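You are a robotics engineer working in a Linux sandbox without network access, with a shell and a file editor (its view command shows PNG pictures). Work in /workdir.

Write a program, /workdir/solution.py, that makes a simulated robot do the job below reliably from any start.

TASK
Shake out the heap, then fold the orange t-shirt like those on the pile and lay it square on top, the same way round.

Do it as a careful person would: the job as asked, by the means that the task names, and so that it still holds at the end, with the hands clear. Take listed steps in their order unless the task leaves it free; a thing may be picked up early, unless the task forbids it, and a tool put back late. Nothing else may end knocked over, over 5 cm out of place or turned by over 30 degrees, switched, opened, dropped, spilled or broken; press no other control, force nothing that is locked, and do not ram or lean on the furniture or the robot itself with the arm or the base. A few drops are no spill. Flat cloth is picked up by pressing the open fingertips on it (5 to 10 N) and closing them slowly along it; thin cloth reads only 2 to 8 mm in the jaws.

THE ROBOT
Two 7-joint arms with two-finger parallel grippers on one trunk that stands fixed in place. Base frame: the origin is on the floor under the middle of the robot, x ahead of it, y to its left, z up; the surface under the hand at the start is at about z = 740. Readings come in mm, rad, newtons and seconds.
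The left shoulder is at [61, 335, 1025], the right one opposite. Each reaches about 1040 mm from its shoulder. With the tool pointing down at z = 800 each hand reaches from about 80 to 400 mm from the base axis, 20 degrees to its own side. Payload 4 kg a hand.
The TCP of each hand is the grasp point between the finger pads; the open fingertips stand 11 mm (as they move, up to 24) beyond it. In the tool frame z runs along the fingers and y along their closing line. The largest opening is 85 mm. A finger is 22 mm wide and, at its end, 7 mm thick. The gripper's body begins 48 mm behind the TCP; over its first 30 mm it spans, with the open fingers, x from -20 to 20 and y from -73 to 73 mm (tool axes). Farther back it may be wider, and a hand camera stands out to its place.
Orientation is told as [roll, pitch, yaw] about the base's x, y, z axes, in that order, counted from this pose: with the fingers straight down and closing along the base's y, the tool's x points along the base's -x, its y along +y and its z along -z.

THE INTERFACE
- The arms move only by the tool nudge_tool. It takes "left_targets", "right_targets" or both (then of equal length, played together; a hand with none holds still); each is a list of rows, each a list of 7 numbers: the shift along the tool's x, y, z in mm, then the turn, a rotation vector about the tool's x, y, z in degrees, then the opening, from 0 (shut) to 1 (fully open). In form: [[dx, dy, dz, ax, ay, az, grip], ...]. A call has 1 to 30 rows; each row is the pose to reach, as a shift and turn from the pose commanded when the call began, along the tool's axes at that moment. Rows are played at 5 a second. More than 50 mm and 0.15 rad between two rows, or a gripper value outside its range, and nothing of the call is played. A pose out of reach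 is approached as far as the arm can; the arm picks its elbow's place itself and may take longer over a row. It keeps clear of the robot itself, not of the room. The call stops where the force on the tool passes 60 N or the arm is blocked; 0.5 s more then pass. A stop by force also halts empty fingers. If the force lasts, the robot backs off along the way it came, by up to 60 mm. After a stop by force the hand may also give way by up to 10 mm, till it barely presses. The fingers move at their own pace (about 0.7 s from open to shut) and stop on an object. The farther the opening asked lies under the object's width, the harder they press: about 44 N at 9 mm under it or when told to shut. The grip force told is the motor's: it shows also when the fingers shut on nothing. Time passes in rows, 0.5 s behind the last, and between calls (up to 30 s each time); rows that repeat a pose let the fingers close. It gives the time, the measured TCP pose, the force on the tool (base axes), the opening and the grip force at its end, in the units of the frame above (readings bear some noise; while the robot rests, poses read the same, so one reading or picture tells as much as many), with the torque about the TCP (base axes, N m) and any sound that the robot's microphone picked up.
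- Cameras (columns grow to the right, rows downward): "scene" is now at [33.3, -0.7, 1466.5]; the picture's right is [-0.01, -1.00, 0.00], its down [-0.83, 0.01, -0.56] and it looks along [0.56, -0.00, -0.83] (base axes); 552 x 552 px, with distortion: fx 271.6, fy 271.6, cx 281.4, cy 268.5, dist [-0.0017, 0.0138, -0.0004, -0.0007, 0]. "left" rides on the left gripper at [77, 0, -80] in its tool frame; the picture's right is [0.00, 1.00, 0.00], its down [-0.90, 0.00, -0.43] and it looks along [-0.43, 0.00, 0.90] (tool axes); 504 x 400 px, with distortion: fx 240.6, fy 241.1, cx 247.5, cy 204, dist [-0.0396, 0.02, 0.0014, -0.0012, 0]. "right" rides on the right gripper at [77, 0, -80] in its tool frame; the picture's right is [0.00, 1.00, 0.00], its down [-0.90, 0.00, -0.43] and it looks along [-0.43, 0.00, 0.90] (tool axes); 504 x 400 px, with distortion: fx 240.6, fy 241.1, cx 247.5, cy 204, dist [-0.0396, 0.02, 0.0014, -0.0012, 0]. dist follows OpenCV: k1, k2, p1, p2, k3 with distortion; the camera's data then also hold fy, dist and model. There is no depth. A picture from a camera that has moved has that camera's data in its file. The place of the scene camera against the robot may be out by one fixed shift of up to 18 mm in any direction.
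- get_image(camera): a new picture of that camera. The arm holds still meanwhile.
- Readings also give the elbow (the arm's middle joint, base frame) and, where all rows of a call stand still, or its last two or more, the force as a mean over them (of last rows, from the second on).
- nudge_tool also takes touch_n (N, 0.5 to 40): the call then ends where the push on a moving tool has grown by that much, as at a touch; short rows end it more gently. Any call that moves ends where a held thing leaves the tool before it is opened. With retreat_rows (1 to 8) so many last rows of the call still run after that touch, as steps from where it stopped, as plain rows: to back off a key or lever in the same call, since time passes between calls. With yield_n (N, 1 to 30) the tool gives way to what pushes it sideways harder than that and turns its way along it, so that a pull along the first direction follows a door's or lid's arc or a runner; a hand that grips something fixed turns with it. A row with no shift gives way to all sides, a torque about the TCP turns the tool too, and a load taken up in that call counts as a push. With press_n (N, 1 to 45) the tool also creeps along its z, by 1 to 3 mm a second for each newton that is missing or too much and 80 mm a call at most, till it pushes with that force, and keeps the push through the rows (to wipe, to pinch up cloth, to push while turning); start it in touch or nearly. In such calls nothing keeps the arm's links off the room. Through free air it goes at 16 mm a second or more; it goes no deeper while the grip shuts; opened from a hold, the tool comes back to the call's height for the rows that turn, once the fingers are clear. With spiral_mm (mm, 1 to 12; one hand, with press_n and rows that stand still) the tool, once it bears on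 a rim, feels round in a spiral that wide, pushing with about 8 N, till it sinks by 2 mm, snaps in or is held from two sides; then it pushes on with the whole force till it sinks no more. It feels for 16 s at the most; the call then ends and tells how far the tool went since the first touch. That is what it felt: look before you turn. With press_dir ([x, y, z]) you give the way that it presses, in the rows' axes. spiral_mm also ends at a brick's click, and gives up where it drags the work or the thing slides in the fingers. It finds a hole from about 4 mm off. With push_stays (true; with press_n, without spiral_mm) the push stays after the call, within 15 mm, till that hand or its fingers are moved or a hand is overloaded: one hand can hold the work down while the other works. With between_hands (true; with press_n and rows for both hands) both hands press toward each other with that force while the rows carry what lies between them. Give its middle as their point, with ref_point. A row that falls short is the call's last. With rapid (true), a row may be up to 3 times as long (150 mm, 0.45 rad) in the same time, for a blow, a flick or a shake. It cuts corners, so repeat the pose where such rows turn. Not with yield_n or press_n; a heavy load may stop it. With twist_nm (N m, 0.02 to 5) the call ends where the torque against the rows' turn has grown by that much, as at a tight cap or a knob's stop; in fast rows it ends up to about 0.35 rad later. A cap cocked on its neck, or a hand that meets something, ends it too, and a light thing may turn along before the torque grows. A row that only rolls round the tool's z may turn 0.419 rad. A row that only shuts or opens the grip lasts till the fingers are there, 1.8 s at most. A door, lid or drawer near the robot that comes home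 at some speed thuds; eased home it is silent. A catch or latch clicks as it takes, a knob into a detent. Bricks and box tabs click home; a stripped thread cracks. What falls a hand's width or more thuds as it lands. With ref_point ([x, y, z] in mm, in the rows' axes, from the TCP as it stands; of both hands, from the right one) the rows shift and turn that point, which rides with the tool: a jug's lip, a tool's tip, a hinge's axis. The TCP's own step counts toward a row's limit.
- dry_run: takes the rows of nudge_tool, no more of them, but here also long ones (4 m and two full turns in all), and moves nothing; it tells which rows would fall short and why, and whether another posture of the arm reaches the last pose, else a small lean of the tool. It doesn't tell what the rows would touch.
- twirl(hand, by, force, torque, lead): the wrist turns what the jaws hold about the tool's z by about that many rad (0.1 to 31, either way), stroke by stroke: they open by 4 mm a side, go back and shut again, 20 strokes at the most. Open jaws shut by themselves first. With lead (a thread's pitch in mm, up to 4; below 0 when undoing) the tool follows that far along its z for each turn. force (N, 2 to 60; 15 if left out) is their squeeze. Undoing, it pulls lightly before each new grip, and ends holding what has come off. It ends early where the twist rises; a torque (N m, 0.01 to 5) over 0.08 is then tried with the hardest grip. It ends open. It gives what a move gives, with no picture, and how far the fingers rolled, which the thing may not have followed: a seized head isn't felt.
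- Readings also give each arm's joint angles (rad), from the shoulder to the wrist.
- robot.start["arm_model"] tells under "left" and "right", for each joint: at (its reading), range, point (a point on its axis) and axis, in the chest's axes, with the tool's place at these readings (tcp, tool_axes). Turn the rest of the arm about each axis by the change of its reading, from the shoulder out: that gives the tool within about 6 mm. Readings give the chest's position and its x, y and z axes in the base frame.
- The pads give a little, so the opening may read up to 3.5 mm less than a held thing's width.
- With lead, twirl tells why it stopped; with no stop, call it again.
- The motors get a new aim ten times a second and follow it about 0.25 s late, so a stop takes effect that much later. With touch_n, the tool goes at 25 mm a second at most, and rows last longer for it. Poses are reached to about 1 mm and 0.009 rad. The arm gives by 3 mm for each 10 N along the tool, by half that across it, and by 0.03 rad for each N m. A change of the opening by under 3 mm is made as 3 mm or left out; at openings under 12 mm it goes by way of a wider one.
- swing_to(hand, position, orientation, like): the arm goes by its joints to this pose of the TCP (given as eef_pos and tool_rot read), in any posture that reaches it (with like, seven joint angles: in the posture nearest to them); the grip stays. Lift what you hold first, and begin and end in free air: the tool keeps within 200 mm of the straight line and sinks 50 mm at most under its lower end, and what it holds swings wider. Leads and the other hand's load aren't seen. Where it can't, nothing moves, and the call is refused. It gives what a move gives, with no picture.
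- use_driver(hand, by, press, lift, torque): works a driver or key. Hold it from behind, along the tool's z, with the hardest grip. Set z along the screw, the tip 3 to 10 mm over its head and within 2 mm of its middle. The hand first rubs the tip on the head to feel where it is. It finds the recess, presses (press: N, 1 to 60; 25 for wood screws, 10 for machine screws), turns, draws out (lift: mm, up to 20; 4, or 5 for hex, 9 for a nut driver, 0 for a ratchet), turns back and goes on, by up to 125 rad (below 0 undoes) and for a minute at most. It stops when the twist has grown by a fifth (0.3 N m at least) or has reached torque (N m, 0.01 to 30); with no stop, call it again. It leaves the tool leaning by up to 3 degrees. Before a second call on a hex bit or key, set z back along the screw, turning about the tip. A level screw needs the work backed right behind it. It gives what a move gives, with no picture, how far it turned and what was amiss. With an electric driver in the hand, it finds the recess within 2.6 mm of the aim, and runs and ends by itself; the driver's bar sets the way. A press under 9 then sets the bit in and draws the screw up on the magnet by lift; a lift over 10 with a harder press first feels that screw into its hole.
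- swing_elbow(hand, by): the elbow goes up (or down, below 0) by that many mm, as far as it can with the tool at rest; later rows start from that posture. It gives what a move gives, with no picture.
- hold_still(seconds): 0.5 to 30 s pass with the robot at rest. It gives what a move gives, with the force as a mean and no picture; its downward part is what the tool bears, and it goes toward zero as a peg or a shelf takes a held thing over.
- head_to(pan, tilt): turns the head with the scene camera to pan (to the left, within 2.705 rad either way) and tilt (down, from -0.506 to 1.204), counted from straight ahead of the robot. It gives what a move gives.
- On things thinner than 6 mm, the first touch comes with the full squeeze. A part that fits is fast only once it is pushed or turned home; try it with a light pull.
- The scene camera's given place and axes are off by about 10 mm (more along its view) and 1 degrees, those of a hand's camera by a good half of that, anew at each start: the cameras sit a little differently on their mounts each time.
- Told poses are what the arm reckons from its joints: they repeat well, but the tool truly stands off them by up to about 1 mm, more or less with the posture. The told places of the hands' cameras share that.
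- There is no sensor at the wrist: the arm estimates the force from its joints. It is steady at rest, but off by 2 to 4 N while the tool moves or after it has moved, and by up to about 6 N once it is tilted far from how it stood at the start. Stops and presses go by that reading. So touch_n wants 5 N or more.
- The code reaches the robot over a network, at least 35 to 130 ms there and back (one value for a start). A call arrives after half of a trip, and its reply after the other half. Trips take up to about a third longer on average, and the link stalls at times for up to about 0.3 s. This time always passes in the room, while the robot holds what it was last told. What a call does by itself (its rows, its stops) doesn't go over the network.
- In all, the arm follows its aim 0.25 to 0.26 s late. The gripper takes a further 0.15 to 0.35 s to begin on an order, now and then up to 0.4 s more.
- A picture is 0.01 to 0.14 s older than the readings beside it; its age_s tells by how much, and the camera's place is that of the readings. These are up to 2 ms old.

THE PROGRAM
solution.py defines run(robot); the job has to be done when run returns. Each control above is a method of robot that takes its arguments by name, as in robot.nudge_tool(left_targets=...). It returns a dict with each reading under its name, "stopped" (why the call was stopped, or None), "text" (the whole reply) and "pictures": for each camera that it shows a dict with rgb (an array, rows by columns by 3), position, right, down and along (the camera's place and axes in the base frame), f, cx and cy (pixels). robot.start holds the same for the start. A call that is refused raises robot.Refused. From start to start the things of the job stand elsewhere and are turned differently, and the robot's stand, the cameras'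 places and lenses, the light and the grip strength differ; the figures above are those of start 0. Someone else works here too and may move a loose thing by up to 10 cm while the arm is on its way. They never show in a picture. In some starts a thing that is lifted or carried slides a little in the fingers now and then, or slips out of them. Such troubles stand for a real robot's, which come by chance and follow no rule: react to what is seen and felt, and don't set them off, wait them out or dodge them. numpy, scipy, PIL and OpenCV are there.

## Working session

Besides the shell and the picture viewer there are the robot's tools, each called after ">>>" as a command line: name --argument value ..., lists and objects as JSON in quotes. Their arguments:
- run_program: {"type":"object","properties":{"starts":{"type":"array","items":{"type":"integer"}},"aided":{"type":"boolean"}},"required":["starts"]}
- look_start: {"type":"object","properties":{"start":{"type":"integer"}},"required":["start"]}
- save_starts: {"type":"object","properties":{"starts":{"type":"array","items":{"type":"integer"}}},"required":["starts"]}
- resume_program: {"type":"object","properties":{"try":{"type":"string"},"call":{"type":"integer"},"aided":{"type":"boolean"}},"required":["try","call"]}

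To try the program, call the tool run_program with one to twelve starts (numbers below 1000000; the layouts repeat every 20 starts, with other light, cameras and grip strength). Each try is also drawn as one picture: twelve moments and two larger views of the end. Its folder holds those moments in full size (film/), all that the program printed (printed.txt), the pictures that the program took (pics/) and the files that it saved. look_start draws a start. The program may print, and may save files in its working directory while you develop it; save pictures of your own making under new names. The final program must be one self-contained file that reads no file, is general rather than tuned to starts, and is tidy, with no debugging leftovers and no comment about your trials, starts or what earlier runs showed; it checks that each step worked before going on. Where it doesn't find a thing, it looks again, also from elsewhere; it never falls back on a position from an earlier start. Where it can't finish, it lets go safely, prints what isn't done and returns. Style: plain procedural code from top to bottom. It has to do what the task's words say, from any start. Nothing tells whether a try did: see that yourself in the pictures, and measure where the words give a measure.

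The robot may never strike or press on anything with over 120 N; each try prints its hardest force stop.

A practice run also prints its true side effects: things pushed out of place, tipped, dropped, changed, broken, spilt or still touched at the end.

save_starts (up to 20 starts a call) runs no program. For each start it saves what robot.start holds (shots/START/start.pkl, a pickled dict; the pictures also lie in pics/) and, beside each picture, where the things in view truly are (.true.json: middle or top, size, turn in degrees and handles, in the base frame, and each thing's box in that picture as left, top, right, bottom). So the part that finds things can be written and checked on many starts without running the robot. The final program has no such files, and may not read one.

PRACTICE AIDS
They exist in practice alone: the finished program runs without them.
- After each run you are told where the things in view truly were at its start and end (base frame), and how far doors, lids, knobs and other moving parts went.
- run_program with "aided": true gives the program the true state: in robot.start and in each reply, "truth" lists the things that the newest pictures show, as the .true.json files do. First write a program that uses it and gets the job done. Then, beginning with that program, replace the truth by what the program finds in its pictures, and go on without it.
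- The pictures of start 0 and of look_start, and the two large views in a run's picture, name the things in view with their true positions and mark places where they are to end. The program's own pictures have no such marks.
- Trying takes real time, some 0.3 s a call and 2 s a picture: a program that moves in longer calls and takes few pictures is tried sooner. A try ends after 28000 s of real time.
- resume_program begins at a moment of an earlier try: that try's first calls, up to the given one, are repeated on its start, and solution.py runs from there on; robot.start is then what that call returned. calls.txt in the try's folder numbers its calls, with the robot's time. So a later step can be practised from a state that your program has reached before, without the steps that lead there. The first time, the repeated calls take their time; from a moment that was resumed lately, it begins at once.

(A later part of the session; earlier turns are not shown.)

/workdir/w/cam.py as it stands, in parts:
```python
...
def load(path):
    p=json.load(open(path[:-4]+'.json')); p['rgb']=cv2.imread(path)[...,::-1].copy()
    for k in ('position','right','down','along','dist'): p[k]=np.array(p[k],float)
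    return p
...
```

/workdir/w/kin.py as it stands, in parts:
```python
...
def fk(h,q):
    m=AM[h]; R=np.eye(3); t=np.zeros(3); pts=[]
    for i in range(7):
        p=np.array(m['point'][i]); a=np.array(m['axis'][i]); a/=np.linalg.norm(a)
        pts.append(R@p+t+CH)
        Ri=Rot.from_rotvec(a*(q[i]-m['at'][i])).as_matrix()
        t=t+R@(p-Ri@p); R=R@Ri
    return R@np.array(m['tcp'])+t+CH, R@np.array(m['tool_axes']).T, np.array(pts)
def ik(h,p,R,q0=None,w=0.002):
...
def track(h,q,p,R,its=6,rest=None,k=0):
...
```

```bash
cd /workdir/w; cat > a_head.py <<'E'
"""Shake out a heaped t-shirt, fold it like those on the pile and lay it on top of them.

Lengths are in mm and angles in degrees, in the robot's base frame. A hand's pose is the vector
[x, y, z, lean towards x, lean towards y, yaw, opening]; at yaw 0 the fingers close along y and
the hand's camera is on the far side.
"""
import cv2
import numpy as np
from scipy.optimize import least_squares
from scipy.spatial.transform import Rotation

HANDS = LEFT, RIGHT = "left", "right"
SIDE = {LEFT: 1, RIGHT: -1}
OTHER = {LEFT: RIGHT, RIGHT: LEFT}
SHOULDER = {hand: np.array([61.0, 335.0 * SIDE[hand], 1025.0]) for hand in HANDS}
UPPER_ARM, FOREARM, HAND_LENGTH = 421.0, 314.0, 310.0
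FINGERS_DOWN = np.diag([-1.0, 1.0, -1.0])
TABLE = 740.0

state = {}


class Trouble(Exception):
    """A step did not work."""


def unit(vector):
    vector = np.asarray(vector, float)
    return vector / max(np.linalg.norm(vector), 1e-9)


def heading(angle):
    return np.array([np.cos(np.radians(angle)), np.sin(np.radians(angle))])


def bearing(vector):
    return np.degrees(np.arctan2(vector[1], vector[0]))


def wrap(angle, period=360):
    return (angle + period / 2) % period - period / 2

E
cat > b_arm.py <<'E'

# ---------------------------------------------------------------- arms

def tool_axes(pose):
    lean = Rotation.from_rotvec([pose[4], -pose[3], 0], degrees=True)
    return (lean * Rotation.from_euler("z", pose[5] + 180, degrees=True)).as_matrix() @ FINGERS_DOWN


def measured(hand):
    """The pose that the arm reports, without the opening."""
    reading = state["reading"]
    axes = Rotation.from_euler("xyz", reading[hand + "_tool_rot"]).as_matrix() @ FINGERS_DOWN
    lean = np.degrees(np.arccos(np.clip(-axes[2, 2], -1, 1))) * unit(axes[:2, 2])
    upright = Rotation.from_rotvec([-lean[1], lean[0], 0], degrees=True).as_matrix() @ axes
    if hand in state["pose"]:
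        about = state["pose"][hand][5]
    else:
        about = -SIDE[hand] * (35 + np.degrees(reading[hand + "_joint angles"][6]))
    return np.array([*reading[hand + "_eef_pos"], *lean, about + wrap(bearing(upright[:, 0]) - about)])


def azimuth(hand, point):
    return bearing(np.asarray(point[:2]) - SHOULDER[hand][:2])


def lean_range(hand, point):
    """The least and the most that the tool may lean away from its shoulder at a point."""
    leans = np.arange(-40.0, 100.0)
    out = np.linalg.norm(point[:2] - SHOULDER[hand][:2]) - HAND_LENGTH * np.sin(np.radians(leans))
    up = point[2] - SHOULDER[hand][2] + HAND_LENGTH * np.cos(np.radians(leans))
    span = np.hypot(out, up)
    at_wrist = np.arccos(np.clip((span ** 2 + FOREARM ** 2 - UPPER_ARM ** 2) / (2 * span * FOREARM), -1, 1))
    wrist_bend = np.degrees(np.arctan2(up, out) - at_wrist) + 90 - leans
    excess = np.max([span - 705, 262 - span, 5 * (wrist_bend - 106), 0 * span], axis=0)
    good = leans[excess <= excess.min()]
    return good[0], good[-1]


def within_reach(hand, pose):
    """The pose with its lean changed as little as the arm's reach demands."""
    outward = heading(azimuth(hand, pose))
    lean = pose[3:5] @ outward
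    pose = pose.copy()
    pose[3:5] += (np.clip(lean, *lean_range(hand, pose[:3])) - lean) * outward
    return pose


def pose_at(hand, point, yaw=None, grip=None, lean=(0, 0)):
    """A reachable pose at a point; yaw and opening stay as they are unless given."""
    now = state["pose"][hand]
    pose = np.array([*point, *lean, now[5] if yaw is None else yaw, now[6] if grip is None else grip], float)
    return within_reach(hand, pose)


def shifted(hand, by=(0, 0, 0), grip=None):
    now = state["pose"][hand]
    return pose_at(hand, now[:3] + by, grip=grip, lean=now[3:5])


def send(rows, **options):
    """Play rows of poses (hand -> list) and return why the arms stopped early, if they did."""
    for first in range(0, len(next(iter(rows.values()))), 30):
        targets = {}
        for hand, poses in rows.items():
            start = state["pose"][hand]
            back = tool_axes(start).T
            targets[hand + "_targets"] = [
                np.r_[back @ (pose[:3] - start[:3]), Rotation.from_matrix(back @ tool_axes(pose)).as_rotvec(degrees=True),
                      np.clip(pose[6], 0, 1)].tolist() for pose in poses[first:first + 30]]
        reading = state["reading"] = state["robot"].nudge_tool(**targets, **options)
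        stopped = reading["stopped"] or ("out of reach" if "out of reach" in reading["text"] else None)
        for hand, poses in rows.items():
            pose = poses[first:first + 30][-1].copy()
            if stopped:
                pose[:6] = measured(hand)
            elif "press_n" in options:
                pose[:3] = measured(hand)[:3]
            state["pose"][hand] = pose
        if stopped:
            return stopped
    return None


def move(ways, speed=450, rest=0, **options):
    """Move the hands together through their waypoints (hand -> pose or list of poses)."""
    ways = {hand: np.vstack([state["pose"][hand], way]) for hand, way in ways.items()}
    step = speed / 5
    turn = 8 if step <= 49 else 16
    rows = {hand: [] for hand in ways}
    for leg in range(len(next(iter(ways.values()))) - 1):
        fine, effort = {}, 0
        for hand, way in ways.items():
            line = np.linspace(way[leg], way[leg + 1], 41)
            fine[hand] = np.array([line[0]] + [within_reach(hand, pose) for pose in line[1:-1]] + [line[-1]])
            change = np.diff(fine[hand], axis=0)
            rotation = np.linalg.norm(change[:, 3:5], axis=1) + np.abs(change[:, 5])
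            effort = np.maximum(effort, np.maximum(np.linalg.norm(change[:, :3], axis=1) / step, rotation / turn))
        clock = np.r_[0, np.cumsum(effort + 1e-6)]
        ticks = np.linspace(0, clock[-1], int(np.ceil(clock[-1] - 1e-3)) + 1 if clock[-1] > 1 else 2)[1:]
        for hand in ways:
            rows[hand] += list(np.array([np.interp(ticks, clock, column) for column in fine[hand].T]).T)
    for hand in ways:
        rows[hand] += [rows[hand][-1]] * rest
    if step > 49:
        options["rapid"] = True
    return send(rows, **options)


def swing(hand, pose):
    """Go to a pose by the joints, into the posture with the elbow up."""
    direction = np.radians(azimuth(hand, pose))
    like = [-SIDE[hand] * direction, 0.3, 0, 1.5, 0, 1.3, -SIDE[hand] * (np.radians(pose[5]) - direction)]
    orientation = Rotation.from_matrix(tool_axes(pose) @ FINGERS_DOWN).as_euler("xyz")
    state["reading"] = state["robot"].swing_to(hand=hand, position=pose[:3].tolist(), orientation=orientation.tolist(),
                                               like=[float(angle) for angle in like])
    state["pose"][hand] = np.r_[pose[:6], state["pose"][hand][6]]


def holds(hand):
    return state["pose"][hand][6] == 0 and state["reading"][hand + "_opening"] > 0.7


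def tip_offset(pose, opening):
    """From the TCP to where the fingers touch a level surface."""
    axes = tool_axes(pose)
    beyond = 24.5 - 13.5 * opening ** 2.2
    edge = -np.clip(axes[2, 0] * 10, -1, 1) * 11 * axes[:, 0]
    return beyond * axes[:, 2] + edge - [0, 0, abs(axes[2, 1]) * (42 * opening + 5)]


def tips_at(hand, point, yaw=None, grip=None, lean=(0, 0)):
    """A reachable pose that has the fingertips, not the TCP, at a point."""
    pose = pose_at(hand, point, yaw, grip, lean)
    pose[:3] -= tip_offset(pose, pose[6])
    return pose


def pinch(spots, width=0.6, force=7, level=TABLE, leans=None):
    """Pinch up cloth at the given spots (hand -> (xy, yaw)); returns the hands that caught some."""
    low = {hand: tips_at(hand, [*xy, level + 12], yaw, width, (leans or {}).get(hand, (0, 0)))
           for hand, (xy, yaw) in spots.items()}
    move({hand: within_reach(hand, pose + [0, 0, 70, 0, 0, 0, 0]) for hand, pose in low.items()})
    move(low, speed=200)
    down = unit(sum(-tool_axes(pose)[2] for pose in low.values()))
    openings = [width] * 6 + list(np.linspace(width, 0, 7)[1:]) + [0, 0]
    send({hand: [np.r_[state["pose"][hand][:6], opening] for opening in openings] for hand in low},
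         press_n=force, press_dir=down.tolist())
    return [hand for hand in spots if holds(hand)]

E
cat > dev.py <<'E'

# ---------------------------------------------------------------- DEV
import time
np.set_printoptions(precision=1, suppress=True, linewidth=200)
LOG = open("log.txt", "w")
def log(*a):
    print(*a, file=LOG, flush=True)

class Spy:
    def __init__(self, robot):
        self.r = robot; self.start = robot.start; self.Refused = robot.Refused; self.n = 0; self.t0 = time.time()
    def __getattr__(self, name):
        def call(**kw):
            import inspect
            who = [f.function for f in inspect.stack()[1:6] if f.function not in ("send", "move", "<dictcomp>", "<listcomp>", "<module>")][:2]
            r = getattr(self.r, name)(**kw)
            self.n += 1
            s = f"#{self.n} [{r.get('time_s')}|{time.time()-self.t0:.0f}] {'<'.join(who)}"
            if name == "get_image":
                s += " shot " + kw["camera"]
                p = r["pictures"][kw["camera"]]
                cv2.imwrite(f"c{self.n:03d}_{kw['camera']}.png", p["rgb"][..., ::-1])
                import json
                json.dump({k: (np.asarray(v).tolist()) for k, v in p.items() if k != "rgb"} | {"who": who, "tcp": {h: state["reading"][h + "_eef_pos"] for h in HANDS}, "rot": {h: state["reading"][h + "_tool_rot"] for h in HANDS}, "opening": {h: state["reading"][h + "_opening"] for h in HANDS}, "truth": r.get("truth")}, open(f"c{self.n:03d}_{kw['camera']}.json", "w"))
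                for t in r.get("truth") or []:
                    state.setdefault("truth", {})[t["name"]] = t
                    if "orange" in t["name"]:
                        s += f" own {np.array(t['own_corners'], int).tolist()} neck {t['neck']} open {t['lies_open']} top {t['top_z']}"
            elif "left_eef_pos" in r:
                state["reading"] = r
                for h in HANDS:
                    if name != "nudge_tool" or h + "_targets" in kw:
                        s += f" |{h[0]} {measured(h).round().astype(int).tolist()} F{np.round(r[h+'_contact_force']).astype(int).tolist()} o{r[h+'_opening']} g{r[h+'_grasp_force']:.0f}"
                if r["right_elbow"][1] < -520: s += f" ELBOW {r['right_elbow']}"
                extra = [l[:170] for l in r["text"].split("\n") if not l.startswith(("left_", "right_", "chest", "head", "time", "left j", "right j", "truth", "stops so", "hardest"))]
                if extra: s += f"\n      !! {extra} J {r['left_joint angles']} {r['right_joint angles']}"
            log(s)
            return r
        return call

def begin(robot):
    robot = Spy(robot)
    state.update(robot=robot, reading=robot.start, pose={})
    for h in HANDS:
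        st = robot.start
        state["pose"][h] = np.r_[measured(h), 1.0 if st[h + "_opening"] > 80 else 0.0 if st[h + "_opening"] < 14 else st[h + "_opening"] / 85]
    for t in robot.start.get("truth") or []:
        state.setdefault("truth", {})[t["name"]] = t
    return robot

def shot(cam):
    return state["robot"].get_image(camera=cam)["pictures"][cam]

def own():
    return np.array(state["truth"]["orange t-shirt"]["own_corners"])
E
cat > e4.py <<'E'
def both(f):
    return {h: f(h) for h in HANDS}

def survey():
    move(both(lambda h: [shifted(h, (0, 0, 100)), pose_at(h, [640, 60 + SIDE[h] * 230, 1250], 0, 0, (20, 0))]), speed=600)
    for c in ("scene", LEFT, RIGHT):
        shot(c)

def pair(h, c, ang, half, z, yaw=None):
    p = np.array(c) + SIDE[h] * half * heading(ang + 90)
    return pose_at(h, [*p, z], ang * 0.6 if yaw is None else yaw)

def let_go():
    move(both(lambda h: shifted(h, grip=0.45)))

def lay(start, end, ang, half, length):
    start, end = np.array(start, float), np.array(end, float)
    top = TABLE + length + 40
    move(both(lambda h: pair(h, start, ang, half, top)), speed=350, rest=3)
    shot("scene")
    move(both(lambda h: [pair(h, start + (end - start) * a, ang, half, TABLE + 30 + (length + 10) * b) for a, b in ((0.12, 0.85), (0.5, 0.4), (0.85, 0.1), (1, 0))]), speed=240)
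    let_go()

def grab(a, b, into, inset=20):
    a, b = np.array(a[:2]), np.array(b[:2])
    u = unit(b - a)
    spots = {LEFT: (a + inset * (u + into), bearing(-u) - 90), RIGHT: (b + inset * (into - u), bearing(-u) - 90)}
    log("spots", spots, pinch(spots))
    shot(LEFT); shot(RIGHT)

def run(robot):
    robot = begin(robot)
    shot("scene")
    K = own()
    v = {674: 0, 707: 1, 748: 2}[int(K[0, 0])]
    grab(K[0], K[1], np.array([-1, 0]))
    move(both(lambda h: pair(h, [620, 60], 0, 205, 1150)), speed=400)
    move(both(lambda h: pair(h, [560, 60], 0, 212, 1450)), speed=400)
    move(both(lambda h: [shifted(h, (dx, 0, 0)) for dx in (-120, 0)]), speed=700)
    if v == 0:
        lay([270, 60], [880, 60], 0, 212, 640)
        survey()
    elif v == 1:
        lay([820, 60], [240, 60], 0, 212, 640)
        survey()
    else:
        lay([560, 280], [560, -270], -80, 212, 640)
        survey()
E
./mk a_head.py b_arm.py dev.py e4.py
cat > fake.py <<'E'
"""kinematic stand-in for the robot, to check rows before a real try"""
import sys,os,numpy as np,pickle
sys.path.insert(0,'/workdir/w')
import kin
from scipy.spatial.transform import Rotation as Rot
class Fake:
    class Refused(Exception): pass
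    def __init__(s,start=0,q=None,truth=None,verbose=False):
        d=pickle.load(open(f'/workdir/shots/{start}/start.pkl','rb')); s.d=d; s.t=0; s.truth=truth; s.verbose=verbose
        s.q={h:np.array(d[h+'_joint angles'] if q is None else q[h],float) for h in ('left','right')}
        s.cmd={h:kin.fk(h,s.q[h])[:2] for h in s.q}; s.g={h:1.0 for h in s.q}
        s.start=dict(d,**s.read()); s.start['pictures']=d['pictures']; s.pic=None
    def read(s,text=''):
        r={'stopped':None,'text':'time_s'+text,'time_s':round(s.t,1),'pictures':{},'truth':s.truth}
        for h in s.q:
            P,R,pts=kin.fk(h,s.q[h])
            r.update({h+'_eef_pos':P.round(1).tolist(),h+'_tool_rot':Rot.from_matrix(R@kin.R0).as_euler('xyz').tolist(),h+'_contact_force':[0,0,0],h+'_opening':round(max(3.2,85*s.g[h]),1),h+'_grasp_force':0,h+'_joint angles':s.q[h].round(2).tolist(),h+'_elbow':pts[3].round().tolist()})
        return r
    def caps(s,h):
        P,R,pts=kin.fk(h,s.q[h])
        return [('upper',pts[1],pts[3],55),('fore',pts[3],pts[5],50),('wrist',pts[5],P-150*R[:,2],46),('grip',P-140*R[:,2],P-60*R[:,2],45),('jaw',P-60*R[:,2]-55*R[:,1],P-60*R[:,2]+55*R[:,1],20),('cam',P-80*R[:,2]+77*R[:,0],P-160*R[:,2]+60*R[:,0],25)]
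    def gap(s):
        t=np.linspace(0,1,12)[:,None]; best=(1e9,)
        A,B=s.caps('left'),s.caps('right')
        H=[('head',np.array([0,0,700.]),np.array([20,0,1480.]),55)]
        for X,Y in ((A,B),(A,H),(B,H)):
            for n,a,b,r in X:
                for m,c,d,k in Y:
                    g=np.linalg.norm((a+t*(b-a))[:,None]-(c+t*(d-c))[None],axis=2).min()-r-k
                    if g<best[0]: best=(round(g),n,m)
        return best
    def nudge_tool(s,left_targets=None,right_targets=None,rapid=False,**kw):
        T={h:t for h,t in (('left',left_targets),('right',right_targets)) if t}; text=''
        n=len(next(iter(T.values()))); assert n<=30
        base=dict(s.cmd); worst=(1e9,); wall=0
        for i in range(n):
            for h,t in T.items():
                P0,R0=base[h]; P=P0+R0@t[i][:3]; R=R0@Rot.from_rotvec(t[i][3:6],degrees=True).as_matrix()
                dp=np.linalg.norm(P-s.cmd[h][0]); da=Rot.from_matrix(R@s.cmd[h][1].T).magnitude()
                assert dp<=(150 if rapid else 50) and da<=(0.45 if rapid else 0.15),(dp,da,i)
                s.cmd[h]=(P,R); s.g[h]=t[i][6]
                q=kin.track(h,s.q[h],P,R,its=8)
                if np.linalg.norm(kin.fk(h,q)[0]-P)>3:
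                    q,e,a,_=kin.ik(h,P,R,q)
                    if e>4: text+=f'\n{h} short row {i} by {e:.0f} {q.round(2)}'
                if np.abs(q-s.q[h]).max()>0.9: text+=f'\n{h} jump row {i} {q.round(2)}'
                s.q[h]=q
            worst=min(worst,s.gap()); wall=min(wall,kin.fk('right',s.q['right'])[2][3:6,1].min())
        if worst[0]<25: text+=f'\ngap {worst}'
        if wall<-540: text+=f'\nwall {wall:.0f}'
        s.t+=0.2*n+0.7
        return s.read(text)
    def swing_to(s,hand,position,orientation,like):
        R=Rot.from_euler('xyz',orientation).as_matrix()@kin.R0
        s.q[hand],e,a,_=kin.ik(hand,np.array(position),R,np.array(like)); s.cmd[hand]=(np.array(position),R); s.t+=7
        return s.read()
    def head_to(s,**k): return s.read()
    def hold_still(s,**k): return s.read()
    def swing_elbow(s,**k): return s.read()
    def get_image(s,camera):
        r=s.read(); r['pictures']={camera:s.pic(camera) if s.pic else s.d['pictures'][camera]}; return r
E
mkdir -p tmp; cd tmp; python3 - <<'E'
import sys; sys.path[:0]=['/workdir','/workdir/w']
import fake, solution
for K in ([[674.0, 365.0, 759.0], [719.0, -94.0, 742.0]],[[707.0, 303.0, 747.0], [759.0, -126.0, 744.0]],[[748.0, 321.0, 742.0], [811.0, -73.0, 742.0]]):
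    f=fake.Fake(q=dict(left=[-0.243, 0.382, -0.483, 0.822, 0.243, 1.627, -0.119],right=[-0.021, 0.405, -0.417, 0.77, 0.278, 1.66, -0.276]),truth=[dict(name='orange t-shirt',own_corners=K,neck=0,lies_open=0,top_z=0)])
    solution.run(f)
E
grep -v shot log.txt | sed -E 's/ F\[[^]]*\] o[0-9.]+ g[0-9]+//g' | cut -c1-250
```

```text
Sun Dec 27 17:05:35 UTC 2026
#2 [1.9|0] pinch<grab |l [656, 345, 842, 0, 0, 6] |r [697, -74, 842, 0, 0, 6]
#3 [3.0|0] pinch<grab |l [656, 345, 772, 0, 0, 6] |r [697, -74, 772, 0, 0, 6]
#4 [6.5|0] pinch<grab |l [656, 345, 772, 0, 0, 6] |r [697, -74, 772, 0, 0, 6]
spots {'left': (array([656. , 345.1]), np.float64(5.599339336520572)), 'right': (array([697. , -74.1]), np.float64(5.599339336520572))} ['left', 'right']
#7 [8.2|0] run |l [620, 265, 1150, 3, 0, 0] |r [620, -145, 1150, 7, 2, 0]
#8 [9.7|0] run |l [560, 272, 1450, 45, -6, 0] |r [560, -152, 1450, 45, 17, 0]
#9 [10.8|0] run |l [560, 272, 1450, 45, -6, 0] |r [560, -152, 1450, 45, 17, 0]
#10 [13.1|0] lay<run |l [270, 272, 1420, 36, -11, 0] |r [270, -152, 1420, 26, 23, 0]
#12 [18.0|1] lay<run |l [880, 272, 770, 23, -2, 0] |r [880, -152, 770, 25, 6, 0]
#13 [18.9|1] let_go<lay |l [880, 272, 770, 23, -2, 0] |r [880, -152, 770, 25, 6, 0]
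#14 [20.6|1] survey<run |l [640, 290, 1250, 20, 0, 0] |r [640, -170, 1250, 24, 1, 0]
#2 [1.9|0] pinch<grab |l [689, 283, 842, 0, 0, 7] |r [740, -106, 842, 5, 2, 7]
#3 [3.0|0] pinch<grab |l [689, 283, 772, 0, 0, 7] |r [740, -106, 772, 2, 1, 7]
#4 [6.5|0] pinch<grab |l [689, 283, 772, 0, 0, 7] |r [740, -106, 772, 2, 1, 7]
spots {'left': (array([689.4, 283.1]), np.float64(6.911227119024687)), 'right': (array([ 736.6, -106.1]), np.float64(6.911227119024687))} ['left', 'right']
#7 [8.2|0] run |l [620, 265, 1150, 3, 0, 0] |r [620, -145, 1150, 7, 2, 0]
#8 [9.7|0] run |l [560, 272, 1450, 45, -6, 0] |r [560, -152, 1450, 45, 17, 0]
#9 [10.8|0] run |l [560, 272, 1450, 45, -6, 0] |r [560, -152, 1450, 45, 17, 0]
#10 [12.9|0] lay<run |l [820, 272, 1420, 67, -6, 0] |r [820, -152, 1420, 68, 16, 0]
#12 [17.8|1] lay<run |l [258, 266, 775, -3, 1, 0] |r [240, -152, 770, 0, 0, 0]
      !! ['left short row 20 by 19 [-0.5  1.2 -1.5  2.5  1.3  1.2 -1.9]'] J [-0.53, 1.2, -1.5, 2.53, 1.34, 1.23, -1.94] [0.62, 0.53, -0.2, 2.47, 0.62, 0.18, -1.41]
#13 [18.7|1] let_go<lay |l [258, 266, 775, -3, 1, 0] |r [240, -152, 770, 0, 0, 0]
      !! ['left short row 0 by 19 [-0.5  1.2 -1.5  2.5  1.3  1.2 -1.9]'] J [-0.53, 1.2, -1.5, 2.53, 1.34, 1.23, -1.94] [0.62, 0.53, -0.2, 2.47, 0.62, 0.18, -1.41]
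#14 [20.8|1] survey<run |l [640, 290, 1250, 20, 0, 0] |r [640, -170, 1250, 24, 1, 0]
#2 [1.9|0] pinch<grab |l [731, 301, 842, 0, 0, 9] |r [794, -54, 846, 16, 6, 9]
#3 [3.0|0] pinch<grab |l [731, 301, 772, 0, 0, 9] |r [794, -54, 776, 14, 5, 9]
#4 [6.5|0] pinch<grab |l [731, 301, 772, 0, 0, 9] |r [794, -54, 776, 14, 5, 9]
spots {'left': (array([731.2, 301.3]), np.float64(9.084605194498238)), 'right': (array([787.8, -53.3]), np.float64(9.084605194498238))} ['left', 'right']
#7 [8.4|0] run |l [620, 265, 1150, 3, 0, 0] |r [620, -145, 1150, 7, 2, 0]
#8 [9.9|0] run |l [560, 272, 1450, 45, -6, 0] |r [560, -152, 1450, 45, 17, 0]
#9 [11.0|0] run |l [560, 272, 1450, 45, -6, 0] |r [560, -152, 1450, 45, 17, 0]
#10 [13.7|0] lay<run |l [769, 317, 1420, 60, -2, -48] |r [351, 243, 1420, 24, 48, -48]
#12 [18.6|0] lay<run |l [769, -233, 770, 32, -26, -48] |r [351, -307, 770, 0, 0, -48]
#13 [19.5|0] let_go<lay |l [769, -233, 770, 32, -26, -48] |r [351, -307, 770, 0, 0, -48]
#14 [21.6|1] survey<run |l [640, 290, 1250, 20, 0, 0] |r [640, -170, 1250, 24, 1, 0]
```

```bash
cd /workdir; ls; ls w runs; cat w/mk; cat w/a_head.py; cat w/b_arm.py
```

```text
__pycache__
pics
runs
shots
solution.py
start0
w
runs:
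002_start4
003_start0
004_start0
004_start1
004_start4
005_start0
005_start1
005_start2
005_start3
005_start4
005_start5
005_start6
005_start7

w:
a_head.py
b_arm.py
cam.py
dev.py
e1.py
e2.py
e3.py
e4.py
fake.py
kin.py
lib0.py
lib1.py
lib2.py
m0.png
m1.png
m2.png
m3.png
mk
sheet.py
t.png
t2.png
tmp
#!/bin/bash
cd /workdir/w; cat "$@" > ../solution.py; python3 -m py_compile ../solution.py && date
"""Shake out a heaped t-shirt, fold it like those on the pile and lay it on top of them.

Lengths are in mm and angles in degrees, in the robot's base frame. A hand's pose is the vector
[x, y, z, lean towards x, lean towards y, yaw, opening]; at yaw 0 the fingers close along y and
the hand's camera is on the far side.
"""
import cv2
import numpy as np
from scipy.optimize import least_squares
from scipy.spatial.transform import Rotation

HANDS = LEFT, RIGHT = "left", "right"
SIDE = {LEFT: 1, RIGHT: -1}
OTHER = {LEFT: RIGHT, RIGHT: LEFT}
SHOULDER = {hand: np.array([61.0, 335.0 * SIDE[hand], 1025.0]) for hand in HANDS}
UPPER_ARM, FOREARM, HAND_LENGTH = 421.0, 314.0, 310.0
FINGERS_DOWN = np.diag([-1.0, 1.0, -1.0])
TABLE = 740.0

state = {}


class Trouble(Exception):
    """A step did not work."""


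def unit(vector):
    vector = np.asarray(vector, float)
    return vector / max(np.linalg.norm(vector), 1e-9)


def heading(angle):
    return np.array([np.cos(np.radians(angle)), np.sin(np.radians(angle))])


def bearing(vector):
    return np.degrees(np.arctan2(vector[1], vector[0]))


def wrap(angle, period=360):
    return (angle + period / 2) % period - period / 2


# ---------------------------------------------------------------- arms

def tool_axes(pose):
    lean = Rotation.from_rotvec([pose[4], -pose[3], 0], degrees=True)
    return (lean * Rotation.from_euler("z", pose[5] + 180, degrees=True)).as_matrix() @ FINGERS_DOWN


def measured(hand):
    """The pose that the arm reports, without the opening."""
    reading = state["reading"]
    axes = Rotation.from_euler("xyz", reading[hand + "_tool_rot"]).as_matrix() @ FINGERS_DOWN
    lean = np.degrees(np.arccos(np.clip(-axes[2, 2], -1, 1))) * unit(axes[:2, 2])
    upright = Rotation.from_rotvec([-lean[1], lean[0], 0], degrees=True).as_matrix() @ axes
    if hand in state["pose"]:
        about = state["pose"][hand][5]
    else:
        about = -SIDE[hand] * (35 + np.degrees(reading[hand + "_joint angles"][6]))
    return np.array([*reading[hand + "_eef_pos"], *lean, about + wrap(bearing(upright[:, 0]) - about)])


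def azimuth(hand, point):
    return bearing(np.asarray(point[:2]) - SHOULDER[hand][:2])


def lean_range(hand, point):
    """The least and the most that the tool may lean away from its shoulder at a point."""
    leans = np.arange(-40.0, 100.0)
    out = np.linalg.norm(point[:2] - SHOULDER[hand][:2]) - HAND_LENGTH * np.sin(np.radians(leans))
    up = point[2] - SHOULDER[hand][2] + HAND_LENGTH * np.cos(np.radians(leans))
    span = np.hypot(out, up)
    at_wrist = np.arccos(np.clip((span ** 2 + FOREARM ** 2 - UPPER_ARM ** 2) / (2 * span * FOREARM), -1, 1))
    wrist_bend = np.degrees(np.arctan2(up, out) - at_wrist) + 90 - leans
    excess = np.max([span - 705, 262 - span, 5 * (wrist_bend - 106), 0 * span], axis=0)
    good = leans[excess <= excess.min()]
    return good[0], good[-1]


def within_reach(hand, pose):
    """The pose with its lean changed as little as the arm's reach demands."""
    outward = heading(azimuth(hand, pose))
    lean = pose[3:5] @ outward
    pose = pose.copy()
    pose[3:5] += (np.clip(lean, *lean_range(hand, pose[:3])) - lean) * outward
    return pose


def pose_at(hand, point, yaw=None, grip=None, lean=(0, 0)):
    """A reachable pose at a point; yaw and opening stay as they are unless given."""
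    now = state["pose"][hand]
    pose = np.array([*point, *lean, now[5] if yaw is None else yaw, now[6] if grip is None else grip], float)
    return within_reach(hand, pose)


def shifted(hand, by=(0, 0, 0), grip=None):
    now = state["pose"][hand]
    return pose_at(hand, now[:3] + by, grip=grip, lean=now[3:5])


def send(rows, **options):
    """Play rows of poses (hand -> list) and return why the arms stopped early, if they did."""
    for first in range(0, len(next(iter(rows.values()))), 30):
        targets = {}
        for hand, poses in rows.items():
            start = state["pose"][hand]
            back = tool_axes(start).T
            targets[hand + "_targets"] = [
                np.r_[back @ (pose[:3] - start[:3]), Rotation.from_matrix(back @ tool_axes(pose)).as_rotvec(degrees=True),
                      np.clip(pose[6], 0, 1)].tolist() for pose in poses[first:first + 30]]
        reading = state["reading"] = state["robot"].nudge_tool(**targets, **options)
        stopped = reading["stopped"] or ("out of reach" if "out of reach" in reading["text"] else None)
        for hand, poses in rows.items():
            pose = poses[first:first + 30][-1].copy()
            if stopped:
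                pose[:6] = measured(hand)
            elif "press_n" in options:
                pose[:3] = measured(hand)[:3]
            state["pose"][hand] = pose
        if stopped:
            return stopped
    return None


def move(ways, speed=450, rest=0, **options):
    """Move the hands together through their waypoints (hand -> pose or list of poses)."""
    ways = {hand: np.vstack([state["pose"][hand], way]) for hand, way in ways.items()}
    step = speed / 5
    turn = 8 if step <= 49 else 16
    rows = {hand: [] for hand in ways}
    for leg in range(len(next(iter(ways.values()))) - 1):
        fine, effort = {}, 0
        for hand, way in ways.items():
            line = np.linspace(way[leg], way[leg + 1], 41)
            fine[hand] = np.array([line[0]] + [within_reach(hand, pose) for pose in line[1:-1]] + [line[-1]])
            change = np.diff(fine[hand], axis=0)
            rotation = np.linalg.norm(change[:, 3:5], axis=1) + np.abs(change[:, 5])
            effort = np.maximum(effort, np.maximum(np.linalg.norm(change[:, :3], axis=1) / step, rotation / turn))
        clock = np.r_[0, np.cumsum(effort + 1e-6)]
        ticks = np.linspace(0, clock[-1], int(np.ceil(clock[-1] - 1e-3)) + 1 if clock[-1] > 1 else 2)[1:]
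        for hand in ways:
            rows[hand] += list(np.array([np.interp(ticks, clock, column) for column in fine[hand].T]).T)
    for hand in ways:
        rows[hand] += [rows[hand][-1]] * rest
    if step > 49:
        options["rapid"] = True
    return send(rows, **options)


def swing(hand, pose):
    """Go to a pose by the joints, into the posture with the elbow up."""
    direction = np.radians(azimuth(hand, pose))
    like = [-SIDE[hand] * direction, 0.3, 0, 1.5, 0, 1.3, -SIDE[hand] * (np.radians(pose[5]) - direction)]
    orientation = Rotation.from_matrix(tool_axes(pose) @ FINGERS_DOWN).as_euler("xyz")
    state["reading"] = state["robot"].swing_to(hand=hand, position=pose[:3].tolist(), orientation=orientation.tolist(),
                                               like=[float(angle) for angle in like])
    state["pose"][hand] = np.r_[pose[:6], state["pose"][hand][6]]


def holds(hand):
    return state["pose"][hand][6] == 0 and state["reading"][hand + "_opening"] > 0.7


def tip_offset(pose, opening):
    """From the TCP to where the fingers touch a level surface."""
    axes = tool_axes(pose)
    beyond = 24.5 - 13.5 * opening ** 2.2
    edge = -np.clip(axes[2, 0] * 10, -1, 1) * 11 * axes[:, 0]
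    return beyond * axes[:, 2] + edge - [0, 0, abs(axes[2, 1]) * (42 * opening + 5)]


def tips_at(hand, point, yaw=None, grip=None, lean=(0, 0)):
    """A reachable pose that has the fingertips, not the TCP, at a point."""
    pose = pose_at(hand, point, yaw, grip, lean)
    pose[:3] -= tip_offset(pose, pose[6])
    return pose


def pinch(spots, width=0.6, force=7, level=TABLE, leans=None):
    """Pinch up cloth at the given spots (hand -> (xy, yaw)); returns the hands that caught some."""
    low = {hand: tips_at(hand, [*xy, level + 12], yaw, width, (leans or {}).get(hand, (0, 0)))
           for hand, (xy, yaw) in spots.items()}
    move({hand: within_reach(hand, pose + [0, 0, 70, 0, 0, 0, 0]) for hand, pose in low.items()})
    move(low, speed=200)
    down = unit(sum(-tool_axes(pose)[2] for pose in low.values()))
    openings = [width] * 6 + list(np.linspace(width, 0, 7)[1:]) + [0, 0]
    send({hand: [np.r_[state["pose"][hand][:6], opening] for opening in openings] for hand in low},
         press_n=force, press_dir=down.tolist())
    return [hand for hand in spots if holds(hand)]
```

```bash
cd /workdir; cat w/dev.py; cat w/e4.py; cat w/fake.py
```

```text
# ---------------------------------------------------------------- DEV
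import time
np.set_printoptions(precision=1, suppress=True, linewidth=200)
LOG = open("log.txt", "w")
def log(*a):
    print(*a, file=LOG, flush=True)

class Spy:
    def __init__(self, robot):
        self.r = robot; self.start = robot.start; self.Refused = robot.Refused; self.n = 0; self.t0 = time.time()
    def __getattr__(self, name):
        def call(**kw):
            import inspect
            who = [f.function for f in inspect.stack()[1:6] if f.function not in ("send", "move", "<dictcomp>", "<listcomp>", "<module>")][:2]
            r = getattr(self.r, name)(**kw)
            self.n += 1
            s = f"#{self.n} [{r.get('time_s')}|{time.time()-self.t0:.0f}] {'<'.join(who)}"
            if name == "get_image":
                s += " shot " + kw["camera"]
                p = r["pictures"][kw["camera"]]
                cv2.imwrite(f"c{self.n:03d}_{kw['camera']}.png", p["rgb"][..., ::-1])
                import json
                json.dump({k: (np.asarray(v).tolist()) for k, v in p.items() if k != "rgb"} | {"who": who, "tcp": {h: state["reading"][h + "_eef_pos"] for h in HANDS}, "rot": {h: state["reading"][h + "_tool_rot"] for h in HANDS}, "opening": {h: state["reading"][h + "_opening"] for h in HANDS}, "truth": r.get("truth")}, open(f"c{self.n:03d}_{kw['camera']}.json", "w"))
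                for t in r.get("truth") or []:
                    state.setdefault("truth", {})[t["name"]] = t
                    if "orange" in t["name"]:
                        s += f" own {np.array(t['own_corners'], int).tolist()} neck {t['neck']} open {t['lies_open']} top {t['top_z']}"
            elif "left_eef_pos" in r:
                state["reading"] = r
                for h in HANDS:
                    if name != "nudge_tool" or h + "_targets" in kw:
                        s += f" |{h[0]} {measured(h).round().astype(int).tolist()} F{np.round(r[h+'_contact_force']).astype(int).tolist()} o{r[h+'_opening']} g{r[h+'_grasp_force']:.0f}"
                if r["right_elbow"][1] < -520: s += f" ELBOW {r['right_elbow']}"
                extra = [l[:170] for l in r["text"].split("\n") if not l.startswith(("left_", "right_", "chest", "head", "time", "left j", "right j", "truth", "stops so", "hardest"))]
                if extra: s += f"\n      !! {extra} J {r['left_joint angles']} {r['right_joint angles']}"
            log(s)
            return r
        return call

def begin(robot):
    robot = Spy(robot)
    state.update(robot=robot, reading=robot.start, pose={})
    for h in HANDS:
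        st = robot.start
        state["pose"][h] = np.r_[measured(h), 1.0 if st[h + "_opening"] > 80 else 0.0 if st[h + "_opening"] < 14 else st[h + "_opening"] / 85]
    for t in robot.start.get("truth") or []:
        state.setdefault("truth", {})[t["name"]] = t
    return robot

def shot(cam):
    return state["robot"].get_image(camera=cam)["pictures"][cam]

def own():
    return np.array(state["truth"]["orange t-shirt"]["own_corners"])
def both(f):
    return {h: f(h) for h in HANDS}

def survey():
    move(both(lambda h: [shifted(h, (0, 0, 100)), pose_at(h, [640, 60 + SIDE[h] * 230, 1250], 0, 0, (20, 0))]), speed=600)
    for c in ("scene", LEFT, RIGHT):
        shot(c)

def pair(h, c, ang, half, z, yaw=None):
    p = np.array(c) + SIDE[h] * half * heading(ang + 90)
    return pose_at(h, [*p, z], ang * 0.6 if yaw is None else yaw)

def let_go():
    move(both(lambda h: shifted(h, grip=0.45)))

def lay(start, end, ang, half, length):
    start, end = np.array(start, float), np.array(end, float)
    top = TABLE + length + 40
    move(both(lambda h: pair(h, start, ang, half, top)), speed=350, rest=3)
    shot("scene")
    move(both(lambda h: [pair(h, start + (end - start) * a, ang, half, TABLE + 30 + (length + 10) * b) for a, b in ((0.12, 0.85), (0.5, 0.4), (0.85, 0.1), (1, 0))]), speed=240)
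    let_go()

def grab(a, b, into, inset=20):
    a, b = np.array(a[:2]), np.array(b[:2])
    u = unit(b - a)
    spots = {LEFT: (a + inset * (u + into), bearing(-u) - 90), RIGHT: (b + inset * (into - u), bearing(-u) - 90)}
    log("spots", spots, pinch(spots))
    shot(LEFT); shot(RIGHT)

def run(robot):
    robot = begin(robot)
    shot("scene")
    K = own()
    v = {674: 0, 707: 1, 748: 2}[int(K[0, 0])]
    grab(K[0], K[1], np.array([-1, 0]))
    move(both(lambda h: pair(h, [620, 60], 0, 205, 1150)), speed=400)
    move(both(lambda h: pair(h, [560, 60], 0, 212, 1450)), speed=400)
    move(both(lambda h: [shifted(h, (dx, 0, 0)) for dx in (-120, 0)]), speed=700)
    if v == 0:
        lay([270, 60], [880, 60], 0, 212, 640)
        survey()
    elif v == 1:
        lay([820, 60], [240, 60], 0, 212, 640)
        survey()
    else:
        lay([560, 280], [560, -270], -80, 212, 640)
        survey()
"""kinematic stand-in for the robot, to check rows before a real try"""
import sys,os,numpy as np,pickle
sys.path.insert(0,'/workdir/w')
import kin
from scipy.spatial.transform import Rotation as Rot
class Fake:
    class Refused(Exception): pass
    def __init__(s,start=0,q=None,truth=None,verbose=False):
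        d=pickle.load(open(f'/workdir/shots/{start}/start.pkl','rb')); s.d=d; s.t=0; s.truth=truth; s.verbose=verbose
        s.q={h:np.array(d[h+'_joint angles'] if q is None else q[h],float) for h in ('left','right')}
        s.cmd={h:kin.fk(h,s.q[h])[:2] for h in s.q}; s.g={h:1.0 for h in s.q}
        s.start=dict(d,**s.read()); s.start['pictures']=d['pictures']; s.pic=None
    def read(s,text=''):
        r={'stopped':None,'text':'time_s'+text,'time_s':round(s.t,1),'pictures':{},'truth':s.truth}
        for h in s.q:
            P,R,pts=kin.fk(h,s.q[h])
            r.update({h+'_eef_pos':P.round(1).tolist(),h+'_tool_rot':Rot.from_matrix(R@kin.R0).as_euler('xyz').tolist(),h+'_contact_force':[0,0,0],h+'_opening':round(max(3.2,85*s.g[h]),1),h+'_grasp_force':0,h+'_joint angles':s.q[h].round(2).tolist(),h+'_elbow':pts[3].round().tolist()})
        return r
    def caps(s,h):
        P,R,pts=kin.fk(h,s.q[h])
        return [('upper',pts[1],pts[3],55),('fore',pts[3],pts[5],50),('wrist',pts[5],P-150*R[:,2],46),('grip',P-140*R[:,2],P-60*R[:,2],45),('jaw',P-60*R[:,2]-55*R[:,1],P-60*R[:,2]+55*R[:,1],20),('cam',P-80*R[:,2]+77*R[:,0],P-160*R[:,2]+60*R[:,0],25)]
    def gap(s):
        t=np.linspace(0,1,12)[:,None]; best=(1e9,)
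        A,B=s.caps('left'),s.caps('right')
        H=[('head',np.array([0,0,700.]),np.array([20,0,1480.]),55)]
        for X,Y in ((A,B),(A,H),(B,H)):
            for n,a,b,r in X:
                for m,c,d,k in Y:
                    g=np.linalg.norm((a+t*(b-a))[:,None]-(c+t*(d-c))[None],axis=2).min()-r-k
                    if g<best[0]: best=(round(g),n,m)
        return best
    def nudge_tool(s,left_targets=None,right_targets=None,rapid=False,**kw):
        T={h:t for h,t in (('left',left_targets),('right',right_targets)) if t}; text=''
        n=len(next(iter(T.values()))); assert n<=30
        base=dict(s.cmd); worst=(1e9,); wall=0
        for i in range(n):
            for h,t in T.items():
                P0,R0=base[h]; P=P0+R0@t[i][:3]; R=R0@Rot.from_rotvec(t[i][3:6],degrees=True).as_matrix()
                dp=np.linalg.norm(P-s.cmd[h][0]); da=Rot.from_matrix(R@s.cmd[h][1].T).magnitude()
                assert dp<=(150 if rapid else 50) and da<=(0.45 if rapid else 0.15),(dp,da,i)
                s.cmd[h]=(P,R); s.g[h]=t[i][6]
                q=kin.track(h,s.q[h],P,R,its=8)
                if np.linalg.norm(kin.fk(h,q)[0]-P)>3:
                    q,e,a,_=kin.ik(h,P,R,q)
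                    if e>4: text+=f'\n{h} short row {i} by {e:.0f} {q.round(2)}'
                if np.abs(q-s.q[h]).max()>0.9: text+=f'\n{h} jump row {i} {q.round(2)}'
                s.q[h]=q
            worst=min(worst,s.gap()); wall=min(wall,kin.fk('right',s.q['right'])[2][3:6,1].min())
        if worst[0]<25: text+=f'\ngap {worst}'
        if wall<-540: text+=f'\nwall {wall:.0f}'
        s.t+=0.2*n+0.7
        return s.read(text)
    def swing_to(s,hand,position,orientation,like):
        R=Rot.from_euler('xyz',orientation).as_matrix()@kin.R0
        s.q[hand],e,a,_=kin.ik(hand,np.array(position),R,np.array(like)); s.cmd[hand]=(np.array(position),R); s.t+=7
        return s.read()
    def head_to(s,**k): return s.read()
    def hold_still(s,**k): return s.read()
    def swing_elbow(s,**k): return s.read()
    def get_image(s,camera):
        r=s.read(); r['pictures']={camera:s.pic(camera) if s.pic else s.d['pictures'][camera]}; return r
```

```bash
cd /workdir/w; sed -i 's/lay(\[820, 60\], \[240, 60\], 0, 212, 640)/lay([840, 60], [275, 60], 0, 212, 640)/' e4.py; ./mk a_head.py b_arm.py dev.py e4.py; tail -5 ../runs/005_start6/calls.txt; wc -l ../runs/005_start{1,6,7}/calls.txt
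```

```text
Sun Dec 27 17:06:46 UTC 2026
41 104.6 s nudge_tool
42 108.6 s nudge_tool
43 108.7 s get_image
44 108.8 s get_image
45 108.8 s get_image
  45 ../runs/005_start1/calls.txt
  45 ../runs/005_start6/calls.txt
  45 ../runs/005_start7/calls.txt
 135 total
```

>>> resume_program --try "005_start6" --call 45 --aided true

```text
start 6: the program ran to its end; ended at 146 s after 17 calls; force stops 0; side effects: cc cloth was pushed out of place; picture: runs/006_start6/film.png
truly, at the start (base frame, mm): orange t-shirt middle [454.0, -54.0, 784.0], its own corners (two of the hem, then the upper outer ends) [[547.0, -47.0, 743.0], [443.0, -73.0, 742.0], [534.0, 71.0, 752.0], [522.0, -114.0, 741.0]], the middle of its top edge [344.0, -23.0, 744.0], 12% lying open; folded teal t-shirt middle [483.0, -487.0, 769.0], turned -78.0 degrees; folded black t-shirt middle [496.0, -473.0, 749.0], turned -81.0 degrees; screen spray middle [290.0, 456.0, 795.0], turned -90.0 degrees; putty pot middle [375.0, 483.0, 769.0], turned -90.0 degrees
truly, at the end (base frame, mm): orange t-shirt middle [561.0, 52.0, 746.0], its own corners (two of the hem, then the upper outer ends) [[910.0, 283.0, 771.0], [908.0, -172.0, 751.0], [398.0, -179.0, 741.0], [395.0, 293.0, 741.0]], the middle of its top edge [276.0, 39.0, 743.0], 90% lying open
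```

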